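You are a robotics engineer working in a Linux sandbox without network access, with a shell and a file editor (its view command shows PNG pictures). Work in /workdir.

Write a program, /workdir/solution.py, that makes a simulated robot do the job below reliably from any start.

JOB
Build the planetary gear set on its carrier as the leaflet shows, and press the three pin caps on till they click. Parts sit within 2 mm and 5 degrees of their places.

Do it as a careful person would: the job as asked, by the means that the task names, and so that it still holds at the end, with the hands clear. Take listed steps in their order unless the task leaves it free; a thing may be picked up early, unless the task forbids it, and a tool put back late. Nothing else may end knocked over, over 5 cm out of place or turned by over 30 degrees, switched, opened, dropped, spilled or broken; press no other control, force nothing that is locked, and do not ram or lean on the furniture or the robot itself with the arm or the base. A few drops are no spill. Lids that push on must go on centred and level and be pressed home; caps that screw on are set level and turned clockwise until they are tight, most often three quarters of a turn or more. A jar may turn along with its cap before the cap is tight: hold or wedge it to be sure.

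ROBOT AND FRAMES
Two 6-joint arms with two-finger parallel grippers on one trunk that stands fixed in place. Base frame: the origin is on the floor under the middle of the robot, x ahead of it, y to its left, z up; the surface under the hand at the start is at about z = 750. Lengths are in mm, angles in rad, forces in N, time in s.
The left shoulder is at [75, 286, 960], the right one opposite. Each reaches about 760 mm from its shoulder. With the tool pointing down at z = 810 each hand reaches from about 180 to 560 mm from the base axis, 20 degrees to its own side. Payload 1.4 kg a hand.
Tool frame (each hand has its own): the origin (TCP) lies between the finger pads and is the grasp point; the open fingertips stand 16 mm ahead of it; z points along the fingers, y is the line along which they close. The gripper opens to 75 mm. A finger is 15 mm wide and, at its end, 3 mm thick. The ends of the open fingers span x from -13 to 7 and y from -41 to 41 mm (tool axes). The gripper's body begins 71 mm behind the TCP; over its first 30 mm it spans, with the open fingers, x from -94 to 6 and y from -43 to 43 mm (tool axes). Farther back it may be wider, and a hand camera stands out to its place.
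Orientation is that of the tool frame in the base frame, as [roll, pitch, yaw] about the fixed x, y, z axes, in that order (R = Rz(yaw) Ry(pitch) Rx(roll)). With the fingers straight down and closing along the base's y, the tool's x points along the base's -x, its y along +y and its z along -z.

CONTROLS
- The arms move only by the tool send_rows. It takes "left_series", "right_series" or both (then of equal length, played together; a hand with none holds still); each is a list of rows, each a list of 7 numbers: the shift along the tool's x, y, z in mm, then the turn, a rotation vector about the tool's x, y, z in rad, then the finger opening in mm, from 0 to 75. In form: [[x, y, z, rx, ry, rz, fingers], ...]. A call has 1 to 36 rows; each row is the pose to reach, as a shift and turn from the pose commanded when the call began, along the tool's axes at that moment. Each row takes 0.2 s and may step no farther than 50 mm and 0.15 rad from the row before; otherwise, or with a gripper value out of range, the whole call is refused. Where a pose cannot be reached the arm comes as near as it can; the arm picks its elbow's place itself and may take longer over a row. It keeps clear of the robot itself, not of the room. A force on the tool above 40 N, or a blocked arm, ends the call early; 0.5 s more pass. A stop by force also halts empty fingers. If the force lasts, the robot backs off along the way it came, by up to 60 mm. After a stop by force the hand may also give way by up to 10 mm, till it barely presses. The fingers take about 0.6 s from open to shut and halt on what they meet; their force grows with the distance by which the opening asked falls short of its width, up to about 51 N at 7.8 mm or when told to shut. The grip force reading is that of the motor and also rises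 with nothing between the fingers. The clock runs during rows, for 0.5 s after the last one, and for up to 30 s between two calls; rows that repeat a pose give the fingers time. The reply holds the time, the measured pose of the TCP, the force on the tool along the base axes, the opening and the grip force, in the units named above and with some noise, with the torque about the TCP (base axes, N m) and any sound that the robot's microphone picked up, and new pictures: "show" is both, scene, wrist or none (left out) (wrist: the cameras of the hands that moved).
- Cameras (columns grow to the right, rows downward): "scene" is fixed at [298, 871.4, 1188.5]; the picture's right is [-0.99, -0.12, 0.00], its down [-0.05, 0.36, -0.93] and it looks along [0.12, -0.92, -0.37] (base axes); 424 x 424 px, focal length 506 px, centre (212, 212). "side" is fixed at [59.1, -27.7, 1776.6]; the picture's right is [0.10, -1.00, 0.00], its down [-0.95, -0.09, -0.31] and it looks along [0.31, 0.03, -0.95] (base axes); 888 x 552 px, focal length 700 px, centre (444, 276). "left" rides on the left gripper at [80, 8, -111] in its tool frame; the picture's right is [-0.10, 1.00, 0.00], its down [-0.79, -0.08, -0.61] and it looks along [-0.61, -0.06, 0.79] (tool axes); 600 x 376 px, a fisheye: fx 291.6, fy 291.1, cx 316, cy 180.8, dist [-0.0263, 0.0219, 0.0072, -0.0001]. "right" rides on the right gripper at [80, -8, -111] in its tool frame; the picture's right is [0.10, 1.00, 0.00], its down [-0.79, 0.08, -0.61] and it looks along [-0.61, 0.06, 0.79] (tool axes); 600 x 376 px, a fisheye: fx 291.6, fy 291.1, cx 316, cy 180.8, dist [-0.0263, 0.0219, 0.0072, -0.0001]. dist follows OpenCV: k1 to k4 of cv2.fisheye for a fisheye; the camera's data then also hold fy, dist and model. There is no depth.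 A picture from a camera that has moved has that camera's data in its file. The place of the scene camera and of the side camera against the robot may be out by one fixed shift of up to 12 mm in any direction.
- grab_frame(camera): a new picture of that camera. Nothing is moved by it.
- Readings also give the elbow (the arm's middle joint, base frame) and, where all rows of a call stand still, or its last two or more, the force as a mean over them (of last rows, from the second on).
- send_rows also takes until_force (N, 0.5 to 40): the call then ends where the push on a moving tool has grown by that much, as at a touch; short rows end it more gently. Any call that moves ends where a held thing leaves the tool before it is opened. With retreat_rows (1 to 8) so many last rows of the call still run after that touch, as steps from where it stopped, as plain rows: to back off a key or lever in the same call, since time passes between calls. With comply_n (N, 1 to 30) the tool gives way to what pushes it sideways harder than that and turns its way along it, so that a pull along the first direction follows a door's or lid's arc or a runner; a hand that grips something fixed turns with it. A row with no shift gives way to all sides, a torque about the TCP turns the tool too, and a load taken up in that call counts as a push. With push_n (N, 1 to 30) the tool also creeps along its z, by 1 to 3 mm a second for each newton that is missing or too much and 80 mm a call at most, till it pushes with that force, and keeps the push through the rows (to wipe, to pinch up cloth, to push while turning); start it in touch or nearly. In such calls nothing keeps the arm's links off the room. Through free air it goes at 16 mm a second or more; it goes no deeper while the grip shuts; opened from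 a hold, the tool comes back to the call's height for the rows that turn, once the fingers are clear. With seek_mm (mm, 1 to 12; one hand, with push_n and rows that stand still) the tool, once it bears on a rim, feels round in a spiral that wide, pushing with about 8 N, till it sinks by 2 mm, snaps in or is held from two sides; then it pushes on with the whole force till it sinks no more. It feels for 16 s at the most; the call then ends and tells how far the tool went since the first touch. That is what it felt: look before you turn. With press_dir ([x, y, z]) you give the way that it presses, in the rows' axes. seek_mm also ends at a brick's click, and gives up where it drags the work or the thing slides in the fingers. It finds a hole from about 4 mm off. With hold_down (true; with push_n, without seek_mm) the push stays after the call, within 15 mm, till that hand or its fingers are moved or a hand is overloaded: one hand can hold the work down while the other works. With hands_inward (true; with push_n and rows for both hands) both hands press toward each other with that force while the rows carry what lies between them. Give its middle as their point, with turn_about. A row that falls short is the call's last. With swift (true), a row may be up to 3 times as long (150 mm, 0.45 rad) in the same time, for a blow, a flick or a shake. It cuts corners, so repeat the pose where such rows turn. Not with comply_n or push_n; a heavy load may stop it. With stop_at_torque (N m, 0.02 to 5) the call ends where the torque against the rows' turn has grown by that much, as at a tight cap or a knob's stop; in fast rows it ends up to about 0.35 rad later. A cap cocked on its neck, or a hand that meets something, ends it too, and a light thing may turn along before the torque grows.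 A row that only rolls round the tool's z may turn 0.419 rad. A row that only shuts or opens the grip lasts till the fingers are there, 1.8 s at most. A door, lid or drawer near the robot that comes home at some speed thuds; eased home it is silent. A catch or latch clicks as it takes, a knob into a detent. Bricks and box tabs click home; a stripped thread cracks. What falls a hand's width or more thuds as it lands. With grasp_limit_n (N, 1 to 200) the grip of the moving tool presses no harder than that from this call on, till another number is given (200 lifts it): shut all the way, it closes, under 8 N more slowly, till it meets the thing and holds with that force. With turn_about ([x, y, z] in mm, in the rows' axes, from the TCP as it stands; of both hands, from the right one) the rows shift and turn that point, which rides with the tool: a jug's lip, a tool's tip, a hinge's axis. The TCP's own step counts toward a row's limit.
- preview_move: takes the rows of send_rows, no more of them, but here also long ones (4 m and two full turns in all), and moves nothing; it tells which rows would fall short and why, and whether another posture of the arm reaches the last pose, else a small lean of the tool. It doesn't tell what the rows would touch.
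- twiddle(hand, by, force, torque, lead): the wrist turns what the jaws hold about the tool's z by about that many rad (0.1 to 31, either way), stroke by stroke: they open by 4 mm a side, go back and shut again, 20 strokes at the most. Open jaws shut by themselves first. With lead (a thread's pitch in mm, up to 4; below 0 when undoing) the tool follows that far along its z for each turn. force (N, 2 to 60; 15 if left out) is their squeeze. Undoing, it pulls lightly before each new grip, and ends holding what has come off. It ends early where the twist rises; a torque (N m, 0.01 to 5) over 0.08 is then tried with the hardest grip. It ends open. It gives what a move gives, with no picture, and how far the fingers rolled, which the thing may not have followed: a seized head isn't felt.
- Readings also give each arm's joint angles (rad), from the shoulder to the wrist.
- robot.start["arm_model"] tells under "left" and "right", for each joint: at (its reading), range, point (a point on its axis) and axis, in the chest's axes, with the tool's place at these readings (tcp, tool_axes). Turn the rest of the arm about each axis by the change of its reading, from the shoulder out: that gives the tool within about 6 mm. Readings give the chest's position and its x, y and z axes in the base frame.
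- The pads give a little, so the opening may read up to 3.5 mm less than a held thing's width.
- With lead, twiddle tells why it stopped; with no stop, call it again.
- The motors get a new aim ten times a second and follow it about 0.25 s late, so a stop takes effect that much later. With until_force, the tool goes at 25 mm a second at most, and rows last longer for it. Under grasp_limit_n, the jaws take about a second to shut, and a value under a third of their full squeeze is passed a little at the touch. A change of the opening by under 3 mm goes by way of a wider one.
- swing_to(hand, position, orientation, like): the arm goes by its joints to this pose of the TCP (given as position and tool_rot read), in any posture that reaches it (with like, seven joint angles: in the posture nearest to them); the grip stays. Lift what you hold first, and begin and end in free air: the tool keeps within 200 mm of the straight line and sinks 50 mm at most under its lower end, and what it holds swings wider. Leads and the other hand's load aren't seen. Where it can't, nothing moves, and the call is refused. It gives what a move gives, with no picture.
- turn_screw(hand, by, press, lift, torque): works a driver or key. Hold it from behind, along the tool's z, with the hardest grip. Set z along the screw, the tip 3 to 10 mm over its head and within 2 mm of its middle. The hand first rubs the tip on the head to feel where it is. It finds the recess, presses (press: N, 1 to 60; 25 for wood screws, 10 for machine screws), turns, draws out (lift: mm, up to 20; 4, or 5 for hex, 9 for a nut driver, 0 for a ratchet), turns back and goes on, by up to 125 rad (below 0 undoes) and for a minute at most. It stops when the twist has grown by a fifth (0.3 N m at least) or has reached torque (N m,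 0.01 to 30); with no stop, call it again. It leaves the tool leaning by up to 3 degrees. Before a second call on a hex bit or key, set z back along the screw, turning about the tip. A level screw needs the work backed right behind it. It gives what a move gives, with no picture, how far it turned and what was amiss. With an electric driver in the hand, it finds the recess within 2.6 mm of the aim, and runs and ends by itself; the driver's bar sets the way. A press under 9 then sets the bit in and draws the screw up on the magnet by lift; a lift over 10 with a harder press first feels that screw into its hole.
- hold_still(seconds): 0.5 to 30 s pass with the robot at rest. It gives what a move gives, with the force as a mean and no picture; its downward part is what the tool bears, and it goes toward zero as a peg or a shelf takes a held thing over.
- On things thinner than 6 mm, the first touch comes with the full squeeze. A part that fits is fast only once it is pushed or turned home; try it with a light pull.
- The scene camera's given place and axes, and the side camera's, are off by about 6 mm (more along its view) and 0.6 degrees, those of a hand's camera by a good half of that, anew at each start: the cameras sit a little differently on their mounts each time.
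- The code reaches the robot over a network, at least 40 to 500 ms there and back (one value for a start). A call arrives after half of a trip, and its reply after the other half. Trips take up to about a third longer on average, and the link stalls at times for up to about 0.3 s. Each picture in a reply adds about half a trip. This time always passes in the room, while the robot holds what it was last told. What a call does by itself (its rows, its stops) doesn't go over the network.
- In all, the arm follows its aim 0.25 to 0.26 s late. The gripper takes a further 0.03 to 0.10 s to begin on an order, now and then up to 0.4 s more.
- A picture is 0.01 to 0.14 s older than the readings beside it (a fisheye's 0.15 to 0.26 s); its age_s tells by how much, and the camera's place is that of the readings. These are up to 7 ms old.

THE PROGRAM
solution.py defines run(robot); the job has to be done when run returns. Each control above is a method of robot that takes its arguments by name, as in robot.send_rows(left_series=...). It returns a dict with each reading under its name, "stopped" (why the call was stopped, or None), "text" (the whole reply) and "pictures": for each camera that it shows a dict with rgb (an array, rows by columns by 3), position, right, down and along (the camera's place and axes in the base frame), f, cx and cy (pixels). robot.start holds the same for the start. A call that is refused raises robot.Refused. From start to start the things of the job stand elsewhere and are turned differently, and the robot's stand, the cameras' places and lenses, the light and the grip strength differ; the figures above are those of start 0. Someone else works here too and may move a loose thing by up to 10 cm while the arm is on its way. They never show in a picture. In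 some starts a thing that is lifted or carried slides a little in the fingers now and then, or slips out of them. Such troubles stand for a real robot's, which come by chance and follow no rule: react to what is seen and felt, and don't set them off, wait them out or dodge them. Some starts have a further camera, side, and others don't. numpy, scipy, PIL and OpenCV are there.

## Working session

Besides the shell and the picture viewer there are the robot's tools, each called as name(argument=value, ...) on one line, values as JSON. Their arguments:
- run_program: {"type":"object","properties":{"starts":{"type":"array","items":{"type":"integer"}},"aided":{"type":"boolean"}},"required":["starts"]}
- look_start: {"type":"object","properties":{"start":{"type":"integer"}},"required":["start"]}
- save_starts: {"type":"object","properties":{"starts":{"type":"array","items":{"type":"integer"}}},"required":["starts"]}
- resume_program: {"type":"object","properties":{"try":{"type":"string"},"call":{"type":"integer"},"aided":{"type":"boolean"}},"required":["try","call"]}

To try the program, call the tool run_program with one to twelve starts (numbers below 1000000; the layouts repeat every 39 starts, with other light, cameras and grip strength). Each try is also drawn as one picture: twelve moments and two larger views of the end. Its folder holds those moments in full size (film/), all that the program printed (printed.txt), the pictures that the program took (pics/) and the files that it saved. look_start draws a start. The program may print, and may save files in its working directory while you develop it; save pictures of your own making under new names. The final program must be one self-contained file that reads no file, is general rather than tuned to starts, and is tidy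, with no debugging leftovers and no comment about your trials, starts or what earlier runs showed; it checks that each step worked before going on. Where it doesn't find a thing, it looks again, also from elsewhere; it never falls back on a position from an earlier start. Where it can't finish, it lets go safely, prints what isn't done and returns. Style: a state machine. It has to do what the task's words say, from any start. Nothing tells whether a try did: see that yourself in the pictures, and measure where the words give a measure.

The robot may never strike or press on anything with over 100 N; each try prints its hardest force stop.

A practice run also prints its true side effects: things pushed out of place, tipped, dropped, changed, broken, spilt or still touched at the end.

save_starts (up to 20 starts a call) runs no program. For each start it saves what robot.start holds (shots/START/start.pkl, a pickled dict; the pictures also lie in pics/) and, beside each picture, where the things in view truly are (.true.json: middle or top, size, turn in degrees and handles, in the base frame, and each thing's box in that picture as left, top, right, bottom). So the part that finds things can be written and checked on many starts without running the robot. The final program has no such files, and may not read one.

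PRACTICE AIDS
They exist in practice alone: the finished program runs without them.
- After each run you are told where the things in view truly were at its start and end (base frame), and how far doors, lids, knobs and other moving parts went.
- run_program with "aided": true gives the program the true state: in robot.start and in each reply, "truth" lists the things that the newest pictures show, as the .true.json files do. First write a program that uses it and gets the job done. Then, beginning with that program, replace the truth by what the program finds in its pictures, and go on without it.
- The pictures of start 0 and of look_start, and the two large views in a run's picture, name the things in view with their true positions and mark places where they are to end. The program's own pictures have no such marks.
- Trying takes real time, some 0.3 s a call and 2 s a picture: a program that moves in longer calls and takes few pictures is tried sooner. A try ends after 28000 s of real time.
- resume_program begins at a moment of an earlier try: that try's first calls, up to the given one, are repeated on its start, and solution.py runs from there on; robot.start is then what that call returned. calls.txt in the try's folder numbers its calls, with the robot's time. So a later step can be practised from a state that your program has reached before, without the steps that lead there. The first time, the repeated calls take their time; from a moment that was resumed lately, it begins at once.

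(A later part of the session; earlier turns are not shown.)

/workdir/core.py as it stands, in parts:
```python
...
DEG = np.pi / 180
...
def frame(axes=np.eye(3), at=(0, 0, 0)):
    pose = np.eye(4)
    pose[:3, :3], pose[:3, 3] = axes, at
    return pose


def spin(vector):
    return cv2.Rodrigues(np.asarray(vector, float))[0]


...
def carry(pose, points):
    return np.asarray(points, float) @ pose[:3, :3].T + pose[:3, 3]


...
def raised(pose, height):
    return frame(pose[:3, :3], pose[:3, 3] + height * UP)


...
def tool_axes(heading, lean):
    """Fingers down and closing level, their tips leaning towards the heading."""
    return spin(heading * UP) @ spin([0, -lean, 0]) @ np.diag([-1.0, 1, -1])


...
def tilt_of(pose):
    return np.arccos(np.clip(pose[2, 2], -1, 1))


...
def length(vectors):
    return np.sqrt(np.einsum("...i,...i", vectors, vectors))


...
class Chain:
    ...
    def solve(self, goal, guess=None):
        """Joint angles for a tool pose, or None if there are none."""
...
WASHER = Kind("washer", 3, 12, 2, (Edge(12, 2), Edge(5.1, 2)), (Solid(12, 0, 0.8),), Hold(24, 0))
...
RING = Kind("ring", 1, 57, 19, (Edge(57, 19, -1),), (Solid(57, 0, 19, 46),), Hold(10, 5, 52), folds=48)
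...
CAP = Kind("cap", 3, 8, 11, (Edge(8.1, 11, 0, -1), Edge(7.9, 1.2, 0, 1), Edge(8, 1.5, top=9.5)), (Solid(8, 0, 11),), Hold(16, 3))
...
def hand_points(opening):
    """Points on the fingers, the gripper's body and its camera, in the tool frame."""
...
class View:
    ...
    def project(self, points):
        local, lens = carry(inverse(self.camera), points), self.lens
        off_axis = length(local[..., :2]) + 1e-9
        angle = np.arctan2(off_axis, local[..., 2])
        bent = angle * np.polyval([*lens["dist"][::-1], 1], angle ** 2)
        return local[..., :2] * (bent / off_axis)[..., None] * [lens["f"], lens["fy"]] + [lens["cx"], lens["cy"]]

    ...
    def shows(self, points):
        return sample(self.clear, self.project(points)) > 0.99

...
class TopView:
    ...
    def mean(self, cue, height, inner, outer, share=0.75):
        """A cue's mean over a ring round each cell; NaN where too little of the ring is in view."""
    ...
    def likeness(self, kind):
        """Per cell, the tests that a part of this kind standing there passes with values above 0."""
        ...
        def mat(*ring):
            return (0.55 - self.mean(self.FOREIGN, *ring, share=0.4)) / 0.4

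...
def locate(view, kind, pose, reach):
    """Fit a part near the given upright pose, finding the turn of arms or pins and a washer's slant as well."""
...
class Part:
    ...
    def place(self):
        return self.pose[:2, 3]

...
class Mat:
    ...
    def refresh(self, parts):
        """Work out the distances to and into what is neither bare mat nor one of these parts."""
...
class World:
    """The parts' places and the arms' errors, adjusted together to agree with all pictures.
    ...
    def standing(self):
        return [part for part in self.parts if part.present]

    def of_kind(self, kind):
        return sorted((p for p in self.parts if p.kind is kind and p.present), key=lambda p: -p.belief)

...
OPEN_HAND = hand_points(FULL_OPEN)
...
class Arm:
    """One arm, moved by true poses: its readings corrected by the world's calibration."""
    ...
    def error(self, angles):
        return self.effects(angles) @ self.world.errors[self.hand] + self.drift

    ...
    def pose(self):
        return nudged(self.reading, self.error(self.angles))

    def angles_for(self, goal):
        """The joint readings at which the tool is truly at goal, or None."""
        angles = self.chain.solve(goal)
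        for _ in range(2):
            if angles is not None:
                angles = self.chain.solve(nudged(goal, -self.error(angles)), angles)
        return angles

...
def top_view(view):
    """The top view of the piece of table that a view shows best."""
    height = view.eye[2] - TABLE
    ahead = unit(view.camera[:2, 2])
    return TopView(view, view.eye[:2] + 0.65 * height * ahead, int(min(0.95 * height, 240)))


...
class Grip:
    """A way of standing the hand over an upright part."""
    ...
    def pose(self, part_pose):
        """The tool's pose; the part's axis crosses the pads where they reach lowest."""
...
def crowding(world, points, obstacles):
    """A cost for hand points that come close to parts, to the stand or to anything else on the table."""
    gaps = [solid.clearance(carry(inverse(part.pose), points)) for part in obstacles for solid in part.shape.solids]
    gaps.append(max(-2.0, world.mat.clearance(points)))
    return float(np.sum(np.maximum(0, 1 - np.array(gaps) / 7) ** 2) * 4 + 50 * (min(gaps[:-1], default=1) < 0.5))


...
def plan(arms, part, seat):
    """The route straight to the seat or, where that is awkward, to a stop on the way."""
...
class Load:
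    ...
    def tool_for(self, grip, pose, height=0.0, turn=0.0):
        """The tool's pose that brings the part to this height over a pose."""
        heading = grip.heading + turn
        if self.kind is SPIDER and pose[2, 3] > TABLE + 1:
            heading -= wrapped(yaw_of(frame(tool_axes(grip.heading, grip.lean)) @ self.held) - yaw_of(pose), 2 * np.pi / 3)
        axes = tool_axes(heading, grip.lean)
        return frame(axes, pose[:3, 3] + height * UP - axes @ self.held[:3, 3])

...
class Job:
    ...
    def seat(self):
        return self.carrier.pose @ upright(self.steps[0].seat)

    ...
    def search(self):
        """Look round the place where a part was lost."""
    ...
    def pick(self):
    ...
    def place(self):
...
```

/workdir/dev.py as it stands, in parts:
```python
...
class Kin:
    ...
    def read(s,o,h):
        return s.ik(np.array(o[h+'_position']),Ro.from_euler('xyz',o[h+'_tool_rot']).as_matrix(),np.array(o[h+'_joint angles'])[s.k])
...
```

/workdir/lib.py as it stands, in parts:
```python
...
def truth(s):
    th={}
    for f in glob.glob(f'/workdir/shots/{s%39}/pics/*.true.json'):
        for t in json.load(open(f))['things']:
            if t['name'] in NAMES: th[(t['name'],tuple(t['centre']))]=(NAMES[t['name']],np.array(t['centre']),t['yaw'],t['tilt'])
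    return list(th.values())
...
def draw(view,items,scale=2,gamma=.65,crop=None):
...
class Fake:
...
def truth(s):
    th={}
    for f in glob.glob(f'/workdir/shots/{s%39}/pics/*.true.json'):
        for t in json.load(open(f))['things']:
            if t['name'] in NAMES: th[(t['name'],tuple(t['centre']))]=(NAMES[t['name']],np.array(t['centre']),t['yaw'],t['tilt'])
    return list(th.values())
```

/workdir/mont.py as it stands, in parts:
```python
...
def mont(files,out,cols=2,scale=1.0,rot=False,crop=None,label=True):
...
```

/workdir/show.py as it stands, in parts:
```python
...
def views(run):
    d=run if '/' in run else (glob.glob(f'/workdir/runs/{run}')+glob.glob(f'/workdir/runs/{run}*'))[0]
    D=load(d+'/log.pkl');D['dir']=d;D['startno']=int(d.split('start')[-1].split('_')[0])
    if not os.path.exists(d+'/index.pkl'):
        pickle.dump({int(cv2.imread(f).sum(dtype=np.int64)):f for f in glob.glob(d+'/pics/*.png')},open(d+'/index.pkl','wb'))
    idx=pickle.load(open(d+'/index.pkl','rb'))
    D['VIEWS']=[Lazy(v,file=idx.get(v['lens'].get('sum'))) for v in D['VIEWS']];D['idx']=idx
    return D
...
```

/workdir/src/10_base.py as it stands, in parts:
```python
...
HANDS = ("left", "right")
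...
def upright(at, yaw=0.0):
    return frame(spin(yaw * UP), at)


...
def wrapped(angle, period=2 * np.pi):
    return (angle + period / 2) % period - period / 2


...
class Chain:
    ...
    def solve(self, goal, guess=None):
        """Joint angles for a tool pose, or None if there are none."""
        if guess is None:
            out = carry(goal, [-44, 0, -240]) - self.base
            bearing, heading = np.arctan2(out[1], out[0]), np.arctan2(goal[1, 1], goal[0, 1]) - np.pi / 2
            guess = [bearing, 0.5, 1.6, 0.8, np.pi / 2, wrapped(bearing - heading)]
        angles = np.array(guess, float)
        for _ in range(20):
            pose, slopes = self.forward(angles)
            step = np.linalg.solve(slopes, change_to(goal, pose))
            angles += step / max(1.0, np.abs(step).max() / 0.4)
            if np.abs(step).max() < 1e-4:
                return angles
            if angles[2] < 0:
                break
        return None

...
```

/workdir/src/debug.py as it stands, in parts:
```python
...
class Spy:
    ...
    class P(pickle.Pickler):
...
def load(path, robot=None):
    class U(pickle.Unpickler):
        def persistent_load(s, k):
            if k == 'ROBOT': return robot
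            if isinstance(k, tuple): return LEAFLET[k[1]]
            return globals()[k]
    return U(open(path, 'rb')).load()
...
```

```bash
cd /workdir; grep -h "meet the robot\|out of reach" runs/017_start*/notes.txt | grep -v SETBACK | sed -E 's/^[0-9]+ +//; s/short by.*//; s/row [0-9]+/row/g' | sort | uniq -c; python3 - <<'E'
from show import *
for s in (80,88,104,79):
    D=views('017_start%d'%s);aim={};c=0
    for e in D['LOG']:
        o=e['o'];h='left' if 'left_series' in e['kw'] else 'right'
        T=frame(Rotation.from_euler('xyz',o[h+'_tool_rot']).as_matrix(),o[h+'_position'])
        if 'out of reach' in o['text'] and c<3:
            c+=1;import re
            t=[l for l in o['text'].split('\n') if 'out of reach' in l][0];k=int(re.search(r'row (\d+)',t)[1]);r=np.array(e['kw'][h+'_series'][k-1])
            G=aim[h]@frame(spin(r[3:6]),r[:3]);P=carry(G,OPEN_HAND);i=np.maximum(P[:,0]-165,P[:,2]-858).argmin()
            print(s,e['n'],h,k,len(e['kw'][h+'_series']),'~goal',G[:3,3],'lean %.0f'%(np.arccos(-G[2,2])/DEG),'head %.0f'%(np.arctan2(-G[1,0],-G[0,0])/DEG),'worst',P[i],OPEN_HAND[i],'end',T[:3,3],t[-40:])
        aim[h]=T
E
sed -n '/^7[2-3][0-9] /p' runs/017_start88/notes.txt | grep -v descend | cut -c1-170 | head -14
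```

```text
     19 {} left hand out of reach, approached as far as the arm can: row (row: joint 6 at its end (1 is at the shoulder); 
      2 {} left hand out of reach, approached as far as the arm can: row (row: the arm would meet the robot's body; 
     12 {} right hand out of reach, approached as far as the arm can: row (row: the arm would meet the robot's body; 
80 383 right 3 4 ~goal [ 219.73 -260.11  868.34] lean 3 head -2 worst [ 210.04 -314.95  896.9 ] [  7.   -54.48 -30.  ] end [ 222.  -253.2  868.1] t's body; short by 7.0 mm and 0.017 rad)
80 384 right 1 2 ~goal [ 218.35 -272.06  868.24] lean 3 head -1 worst [ 209.46 -327.    896.87] [  7.   -54.48 -30.  ] end [ 221.9 -253.2  868.2] 's body; short by 19.0 mm and 0.035 rad)
80 385 right 1 2 ~goal [ 218.29 -272.05  868.24] lean 3 head -1 worst [ 209.35 -327.    896.84] [  7.   -54.48 -30.  ] end [ 221.9 -253.2  868.1] 's body; short by 19.0 mm and 0.035 rad)
88 728 left 15 36 ~goal [372.99  47.1  870.78] lean 2 head -165 worst [269.2   69.83 941.12] [-94. -50. -70.] end [367.9  45.3 874.8] houlder); short by 4.0 mm and 0.035 rad)
88 730 left 2 36 ~goal [369.55  38.3  874.34] lean 1 head -171 worst [268.78  72.02 944.66] [-94. -50. -70.] end [368.3  43.  874.4] shoulder); short by 4.0 mm and 0.14 rad)
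88 732 left 1 36 ~goal [369.73  37.45 874.53] lean 1 head -171 worst [269.01  71.34 944.84] [-94. -50. -70.] end [367.6  42.  874.4] shoulder); short by 5.0 mm and 0.14 rad)
104 646 right 5 5 ~goal [ 192.59 -301.46  879.63] lean 2 head -2 worst [ 183.84 -342.07  864.82] [  7.  -40.5  16. ] end [ 218.6 -301.7  884.5] ot's body; short by 26.0 mm and 0.0 rad)
79 180 left 15 36 ~goal [516.13  76.41 948.05] lean 7 head -153 worst [ 401.75   81.3  1003.97] [-94. -50. -70.] end [511.5  70.1 941. ] shoulder); short by 9.0 mm and 0.07 rad)
79 181 left 1 32 ~goal [518.6   83.14 946.7 ] lean 7 head -152 worst [ 404.71   85.86 1003.78] [-94. -50. -70.] end [511.6  70.2 940.9] oulder); short by 16.0 mm and 0.105 rad)
79 182 left 1 32 ~goal [518.69  83.24 946.61] lean 7 head -152 worst [ 404.8    85.96 1003.68] [-94. -50. -70.] end [511.1  70.5 940.6] oulder); short by 16.0 mm and 0.105 rad)
724 gripped 32.6 [0.5  0.33 0.84] held [ 0.08  0.   22.63]
727 held [ 0.48 -0.26  0.22] [ 0.06 -0.3   0.39] 0.61 0.90
727 STATE place
728     {} left hand out of reach, approached as far as the arm can: row 15 (row 15: joint 6 at its end (1 is at the shoulder); short by 4.0 mm and 0.035 rad)
728 SETBACK the arm did not get there
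728 STATE recover
729 STATE set_aside
730     {} left hand out of reach, approached as far as the arm can: row 2 (row 2: joint 6 at its end (1 is at the shoulder); short by 4.0 mm and 0.14 rad)
730 SETBACK the arm did not get there
730 STATE recover
731 STATE set_aside
732     {} left hand out of reach, approached as far as the arm can: row 1 (row 1: joint 6 at its end (1 is at the shoulder); short by 5.0 mm and 0.14 rad)
732 SETBACK the arm did not get there
732 STATE recover
```

```bash
cd /workdir; python3 - <<'E'
from show import *
D=views('017_start81')
job,st=load('runs/017_start81/ck_585.pkl',None)
part=job.world.of_kind(RING)[0];r=plan(job.arms,part,job.seat);print(r.arm.hand,job.parked and job.parked[0].hand)
for a in job.arms:
    print(a.hand,a.pose[:3,3],a.angles,a.chain.solve(a.aim,a.angles),a.angles_for(raised(a.pose,max(0,872-a.pose[2,3]))), a.chain.limits[-1])
a=job.arms[1];g=raised(a.pose,max(0,872-a.pose[2,3]));print(a.chain.solve(g,a.angles))
E
```

```text
left left
left [281.96 420.12 999.68] [-0.44 -0.07  1.81  1.23  1.61 -0.07] [-0.44 -0.08  1.82  1.23  1.61 -0.08] [-0.44 -0.07  1.82  1.23  1.61 -0.07] [-2.06  2.06]
right [458.56  41.49 854.  ] [ 0.65  1.16  0.53  1.4   1.26 -0.98] [ 0.65  1.14  0.55  1.38  1.26 -0.98] None [-2.06  2.06]
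[ 0.68  1.14  0.49  1.36  1.26 -1.04]
```

```bash
cd /workdir; python3 - <<'E'
from show import *
for s,n in ((88,727),(79,159)):
    job,st=load('runs/017_start%d/ck_%d.pkl'%(s,n),None)
    ld=job.load;a=ld.arm;step=job.steps[0];g=ld.tool_for(job.route.put,job.seat,step.entry-step.seat[2]+19);H=job.route.put.carry_height
    print(a.angles,[a.angles_for(raised(p,max(0,H-p[2,3]))) for p in (a.pose,g)],a.angles_for(g),job.route.pick.heading/DEG,job.route.put.heading/DEG)
print(a.chain.axes,a.chain.points,a.chain.home,a.chain.limits)
for T,b in (([221.9,-253.2,868.2,3,-1],-286),([218.6,-301.7,884.5,2,-2],-286)):
    P=carry(frame(tool_axes(T[4]*DEG,T[3]*DEG),T[:3]),OPEN_HAND);d=length(P[:,:2]-[75,b]);print(d.min(),P[d.argmin()])
for d in sorted(glob.glob('runs/01[567]*')):
    D=views(d)
    for e in D['LOG']:
        o=e['o']
        if "robot's body" in o['text']:
            h='left' if 'left_series' in e['kw'] else 'right';T=frame(Rotation.from_euler('xyz',o[h+'_tool_rot']).as_matrix(),o[h+'_position']);P=carry(T,OPEN_HAND);dd=length(P[:,:2]-[75,286 if h=='left' else -286])
            if e['n']<384 or '104' in d: print(d[-6:],h[0],T[:3,3],'%.0f'%dd.min(),'%.0f'%np.maximum(P[:,0]-165,P[:,2]-858).min(),end=' | ')
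E
```

```text
[ 1.    0.53  1.95  0.66  1.59 -0.64] [array([1.  , 0.37, 1.82, 0.96, 1.59, 5.64]), array([0.27, 0.71, 1.29, 1.14, 1.59, 0.77])] [0.27 0.71 1.31 1.13 1.59 0.77] 270.0 391.6817286227557
[ 0.95  1.11  0.89  1.09  1.6  -0.55] [array([0.95, 1.09, 0.6 , 1.41, 1.6 , 5.73]), array([ 0.42,  1.07,  0.65,  1.38,  1.61, -0.2 ])] [ 0.42  1.06  0.74  1.3   1.61 -0.2 ] 270.0 320.0
[[ 0.    0.   -1.  ]
 [ 0.21  0.98  0.  ]
 [ 0.21  0.98  0.  ]
 [ 0.21  0.98  0.  ]
 [ 0.98 -0.21  0.  ]
 [-0.    0.01  1.  ]] [[  60.   300.   919.1]
 [  79.5  295.7  960. ]
 [ 116.7  287.7 1221.2]
 [ 361.   234.7 1255.6]
 [ 399.9  226.3 1181.7]
 [ 361.3  234.4 1146.3]] [0.21 0.14 1.53 1.46 1.56 0.21] [[-2.58  3.02]
 [-1.54  2.06]
 [ 0.03  3.05]
 [-1.54  1.54]
 [ 0.03  3.11]
 [-2.06  2.06]]
47.74654831686801 [ 121.07 -273.44  989.11]
46.95093725389648 [ 120.32 -298.27 1007.14]
art104 r [ 218.6 -301.7  884.5] 53 45 | tart80 r [ 222.  -253.2  868.1] 48 47 | tart99 r [ 222.6 -288.8  885.2] 53 48 | tart99 l [202.5 243.3 878.3] 41 30 | 
```

```bash
cd /workdir; python3 - <<'E'
def sub(f,a,b,n=1):
    s=open(f).read()
    assert s.count(a)>=1,(f,a)
    open(f,'w').write(s.replace(a,b) if n==0 else s.replace(a,b,n))
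B='src/10_base.py'
sub(B,"guess = [bearing, 0.5, 1.6, 0.8, np.pi / 2, wrapped(bearing - heading)]","guess = [-bearing, 0.5, 1.6, 0.8, np.pi / 2, wrapped(heading - bearing)]")
sub(B,"""            if np.abs(step).max() < 1e-4:
                return angles
            if angles[2] < 0:
                break
""","""            if np.abs(step).max() < 1e-4:
                return wrapped(angles)
            angles[2] = max(angles[2], 0.1)
""")
sub(B,"for _ in range(20):","for _ in range(16):")
E
python3 - <<'E'
from lib import *
st=pickle.load(open('shots/0/start.pkl','rb'));W=World();A=[Arm(Fake(st),h,W) for h in HANDS]
a=A[1]
for lean in (30,40,50,55):
    g=Grip(CAP,lean*DEG,0.);out=[]
    for r in range(600,760,15):
        p=g.pose(upright([60+r,-300,750]));q=a.chain.solve(p);out.append('%d:%s'%(r,'-' if q is None else '%.2f'%q[2]))
    print(lean,*out,'lowest',carry(p,hand_points(26)[-18:])[:,2].min())
R=[]
for s in range(39):
    for k,c,yaw,tilt in truth(s):
        d=min(length(c[:2]-[60,y]) for y in (300,-300));R.append((d,s,k.name,c))
R.sort(key=lambda r:r[0]);print([(int(d),s,k,*map(int,c[:2])) for d,s,k,c in R[:6]+R[-9:]])
print(sorted([(int(c[0]),s,k) for d,s,k,c in R])[:12])
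E
```

```text
30 600:0.80 615:0.53 630:- 645:- 660:- 675:- 690:- 705:- 720:- 735:- 750:- lowest 809.0929214352105
40 600:1.23 615:1.10 630:0.95 645:0.75 660:0.42 675:- 690:- 705:- 720:- 735:- 750:- lowest 785.1725889159536
50 600:1.51 615:1.40 630:1.29 645:1.17 660:1.03 675:0.86 690:0.63 705:- 720:- 735:- 750:- lowest 760.274708562601
55 600:1.61 615:1.52 630:1.42 645:1.31 660:1.19 675:1.05 690:0.89 705:0.67 720:- 735:- 750:- lowest 747.695062327228
[(150, 29, 'planet', 210, -286), (164, 29, 'spider', 194, 204), (166, 29, 'washer', 200, -210), (171, 0, 'planet', 211, -218), (180, 18, 'sun', 236, 341), (187, 0, 'spider', 247, 291), (619, 34, 'cap', 609, -12), (627, 36, 'planet', 639, 58), (630, 35, 'bearing', 620, -10), (635, 35, 'cap', 647, -56), (637, 32, 'bearing', 671, 119), (642, 27, 'cap', 643, -31), (653, 27, 'cap', 648, 15), (666, 12, 'cap', 720, -206), (687, 26, 'cap', 715, -92)]
[(184, 14, 'cap'), (190, 5, 'cap'), (194, 29, 'spider'), (200, 29, 'washer'), (204, 0, 'bearing'), (210, 19, 'washer'), (210, 29, 'planet'), (211, 0, 'planet'), (211, 18, 'planet'), (222, 37, 'planet'), (225, 5, 'washer'), (227, 2, 'planet')]
```

```bash
cd /workdir; ls runs/017_start104/ck_* | tr '\n' ' ' | sed 's/runs.017_start104.//g'; python3 - <<'E'
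from show import *
job,st=load('runs/017_start104/ck_695.pkl',None)
p=[p for p in job.world.of_kind(CAP) if p.place[0]>700][0];a=job.arms[1];job.world.mat.refresh(job.world.standing())
print(p.pose[:3,3],a.world.errors['right'][:6]/DEG)
for lean in (46,50,53):
  for h in (10,18,26):
    g=Grip(CAP,lean*DEG,h*DEG);P=g.pose(p.pose);pts=carry(P,hand_points(26));print(lean,h,a.angles_for(P),a.angles_for(raised(P,884-P[2,3])),'%.1f'%crowding(job.world,pts,[]),a.error(a.angles)[:3] if 0 else '')
E
grep -n "" runs/017_start90/notes.txt | grep -A14 "lean 50" | cut -c1-150 | head -16
```

```text
ck_104.pkl ck_127.pkl ck_142.pkl ck_161.pkl ck_175.pkl ck_227.pkl ck_240.pkl ck_260.pkl ck_284.pkl ck_298.pkl ck_317.pkl ck_330.pkl ck_349.pkl ck_365.pkl ck_382.pkl ck_394.pkl ck_421.pkl ck_435.pkl ck_452.pkl ck_465.pkl ck_493.pkl ck_506.pkl ck_529.pkl ck_541.pkl ck_560.pkl ck_572.pkl ck_589.pkl ck_602.pkl ck_619.pkl ck_623.pkl ck_646.pkl ck_695.pkl ck_71.pkl ck_741.pkl ck_744.pkl ck_746.pkl ck_748.pkl ck_85.pkl [711.51 -76.55 750.  ] [ 1.    0.76 -1.08  0.24 -1.17 -0.79]
46 10 None None 6.6 
46 18 None None 6.6 
46 26 None None 6.6 
50 10 [0.34 1.45 0.5  0.35 1.73 0.14] None 6.6 
50 18 [0.31 1.43 0.55 0.31 1.6  0.04] None 6.6 
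50 26 [ 0.29  1.45  0.52  0.33  1.48 -0.07] None 6.6 
53 10 [0.34 1.36 0.73 0.16 1.74 0.14] [0.34 1.25 0.49 0.51 1.73 0.14] 6.6 
53 18 [0.31 1.35 0.76 0.14 1.6  0.04] [0.31 1.22 0.55 0.47 1.6  0.04] 6.6 
53 26 [ 0.29  1.36  0.74  0.15  1.47 -0.07] [ 0.29  1.24  0.51  0.5   1.47 -0.07] 6.6 
700:720 * STEP 14 cap [ 707.63 -213.17  750.  ] right lean 50 pick 10 put 70 cost 4.0 via [320.  24.]
701:722 pregrasp cap [-0.82 -1.25  0.2 ] 0.76 1.00
702:723 descend [ 1.28  0.68 23.42] [ 0.16 -0.22 -0.05] lead [-0.53 -1.76 -5.51] lag 1.9 [1.4 1.  1.3] -0.1
703:724 descend [-0.82 -0.62 13.82] [ 0.04  0.3  -0.12] lead [ 0.67 -0.94 -2.91] lag 0.0 [1.2 0.2 0.2] -0.0
704:725 descend [ 2.78 -0.22  9.12] [ 0.1  -0.11 -0.14] lead [-2.35 -0.91 -5.21] lag 2.3 [ 6.7  0.8 -0.8] -0.0
705:726 descend [-1.22  0.18 -0.28] [-0.21  0.19  0.25] lead [-0.3  -1.16 -2.81] lag 0.0 [ 0.8  0.2 -1. ] -0.4
706:727 gripped 14.6 [-0.86  0.01  0.01] held [ 8.32  0.   18.65]
707:730 held [ 1.13 -0.39 -1.69] [ 0.02 -1.71  0.06] 0.73 0.58
708:730 STATE set_aside
709:732 held [ 0.02 -0.3   0.11] [ 0.11 -0.13 -0.1 ] 0.55 0.58
710:733 descend [-0.38 -0.18 18.41] [-0.12 -0.09 -0.02] lead [ 0.57 -0.41 -1.93] lag 0.0 [0.1 0.1 0.4] 0.8
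711:734 descend [-0.48 -0.88  9.61] [-0.25  0.14  0.17] lead [ 0.93  0.42 -0.13] lag 0.0 [-0.9 -0.6  0.5] 0.7
712:735 descend [-0.08  0.32  3.81] [ 0.21 -0.2   0.25] lead [ 0.87 -0.16 -1.33] lag 1.2 [-0.5 -0.1  0.4] 0.6
713:736 descend [1.62 1.92 3.51] [ 0.76 -0.51  0.36] lead [-0.83 -1.76 -4.84] lag 4.7 [ 0.1 -0.5  2.1] 0.6
714:737 descend [2.82 3.62 3.51] [ 1.22 -0.85  0.38] lead [-2.03 -3.46 -8.35] lag 8.2 [-0.5 -0.1  2.8] 0.6
```

```bash
cd /workdir; python3 - <<'E'
from show import *
D=views('017_start99');ims=[];P=np.array([380,-108,760.])
for v in D['VIEWS']:
    if v['tag']!='observe' or v['n']<40: continue
    vw=v['view']
    if vw.shows(P) and length(vw.eye-P)<290 and len(ims)<24:
        top=top_view(vw);t=np.minimum(np.nan_to_num(top.likeness(WASHER),nan=-1),1.5);sc=np.where(length(top.cells-P[:2])<12,t.min(0)+.2*t.mean(0),-9);c=np.unravel_index(sc.argmax(),sc.shape)
        p0=upright([*top.cells[c],750]);f=locate(vw,WASHER,p0,np.ceil(1+1500/length(p0[:3,3]-vw.eye)))
        u=vw.project(P).astype(int);h=30;x0=max(0,u[0]-h);y0=max(0,u[1]-h)
        im=cv2.resize(draw(vw,[(WASHER,f.pose)],4,gamma=.6,crop=(x0,y0,x0+2*h,y0+2*h)),(200,200))
        cv2.putText(im,'%d %.2f z%.0f t%.0f'%(v['n'],f.support,f.pose[2,3],tilt_of(f.pose)/DEG),(2,12),0,.45,(0,255,255));cv2.putText(im,' '.join('%.1f'%x for x in t[:,c[0],c[1]]),(2,195),0,.45,(0,255,255));ims.append(im)
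mont(ims,'v/a.png',cols=8)
E
```

```text
(no output)
```

View /workdir/v/a.png

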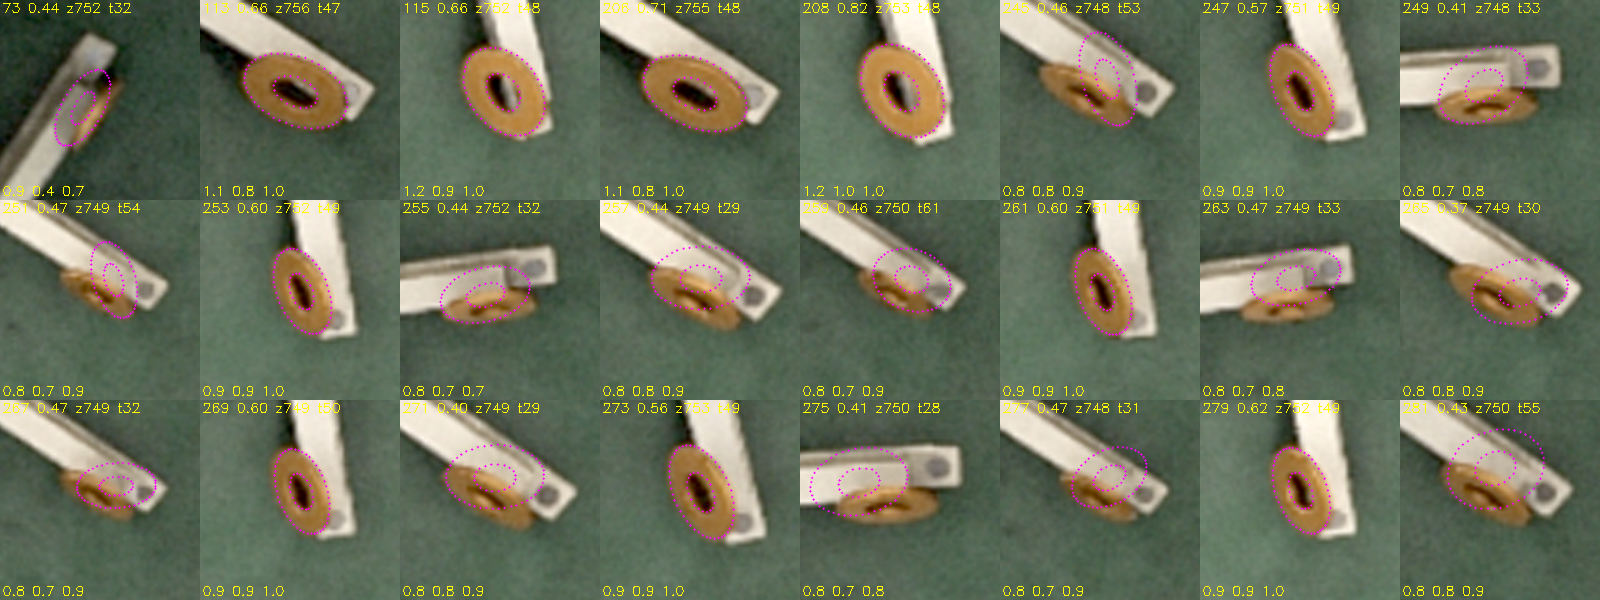

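```bash
cd /workdir; python3 - <<'E'
import glob,re,numpy as np
R={}
for d in sorted(glob.glob('runs/017*')):
    for l in open(d+'/notes.txt'):
        if ' * STEP' in l: kind=l.split()[4];lean=float(l.split('lean ')[1].split()[0]);put=float(l.split('put ')[1].split()[0]);k=0
        if 'lowered to' in l:
            v=np.array(re.findall(r'-?\d+\.\d*',l),float);k+=1
            if v[0]<4 and k<=2:
                c,s=np.cos(np.radians(put)),np.sin(np.radians(put));R.setdefault(kind,[]).append((lean,v[0],c*v[1]+s*v[2],-s*v[1]+c*v[2]))
np.set_printoptions(precision=2,suppress=True)
for k,v in R.items():
    v=np.array(v);t=v[:,1]*np.tan(np.radians(37+v[:,0]));print(k,len(v),'mean h,along,across',v[:,1:].mean(0),'sd',v[:,1:].std(0),'corr %.2f'%np.corrcoef(t,v[:,2])[0,1], 'slope %.2f'%np.polyfit(t,v[:,2],1)[0])
E
```

```text
washer 27 mean h,along,across [ 0.36 -0.12 -0.11] sd [0.63 0.6  0.78] corr -0.07 slope -0.06
bearing 30 mean h,along,across [-0.16 -0.6   0.15] sd [0.63 0.91 0.67] corr -0.69 slope -1.03
sun 10 mean h,along,across [-0.05  0.37  0.11] sd [0.36 0.43 0.55] corr -0.29 slope -0.36
planet 24 mean h,along,across [ 0.13  0.23 -0.1 ] sd [0.82 1.18 1.44] corr 0.01 slope 0.01
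spider 6 mean h,along,across [-0.68  0.36 -0.21] sd [0.64 0.74 0.56] corr -0.44 slope -0.56
cap 19 mean h,along,across [0.03 0.59 0.19] sd [0.65 0.65 0.65] corr -0.21 slope -0.15
ring 4 mean h,along,across [-1.42  0.1  -0.95] sd [0.54 0.88 0.74] corr -0.89 slope -2.03
```

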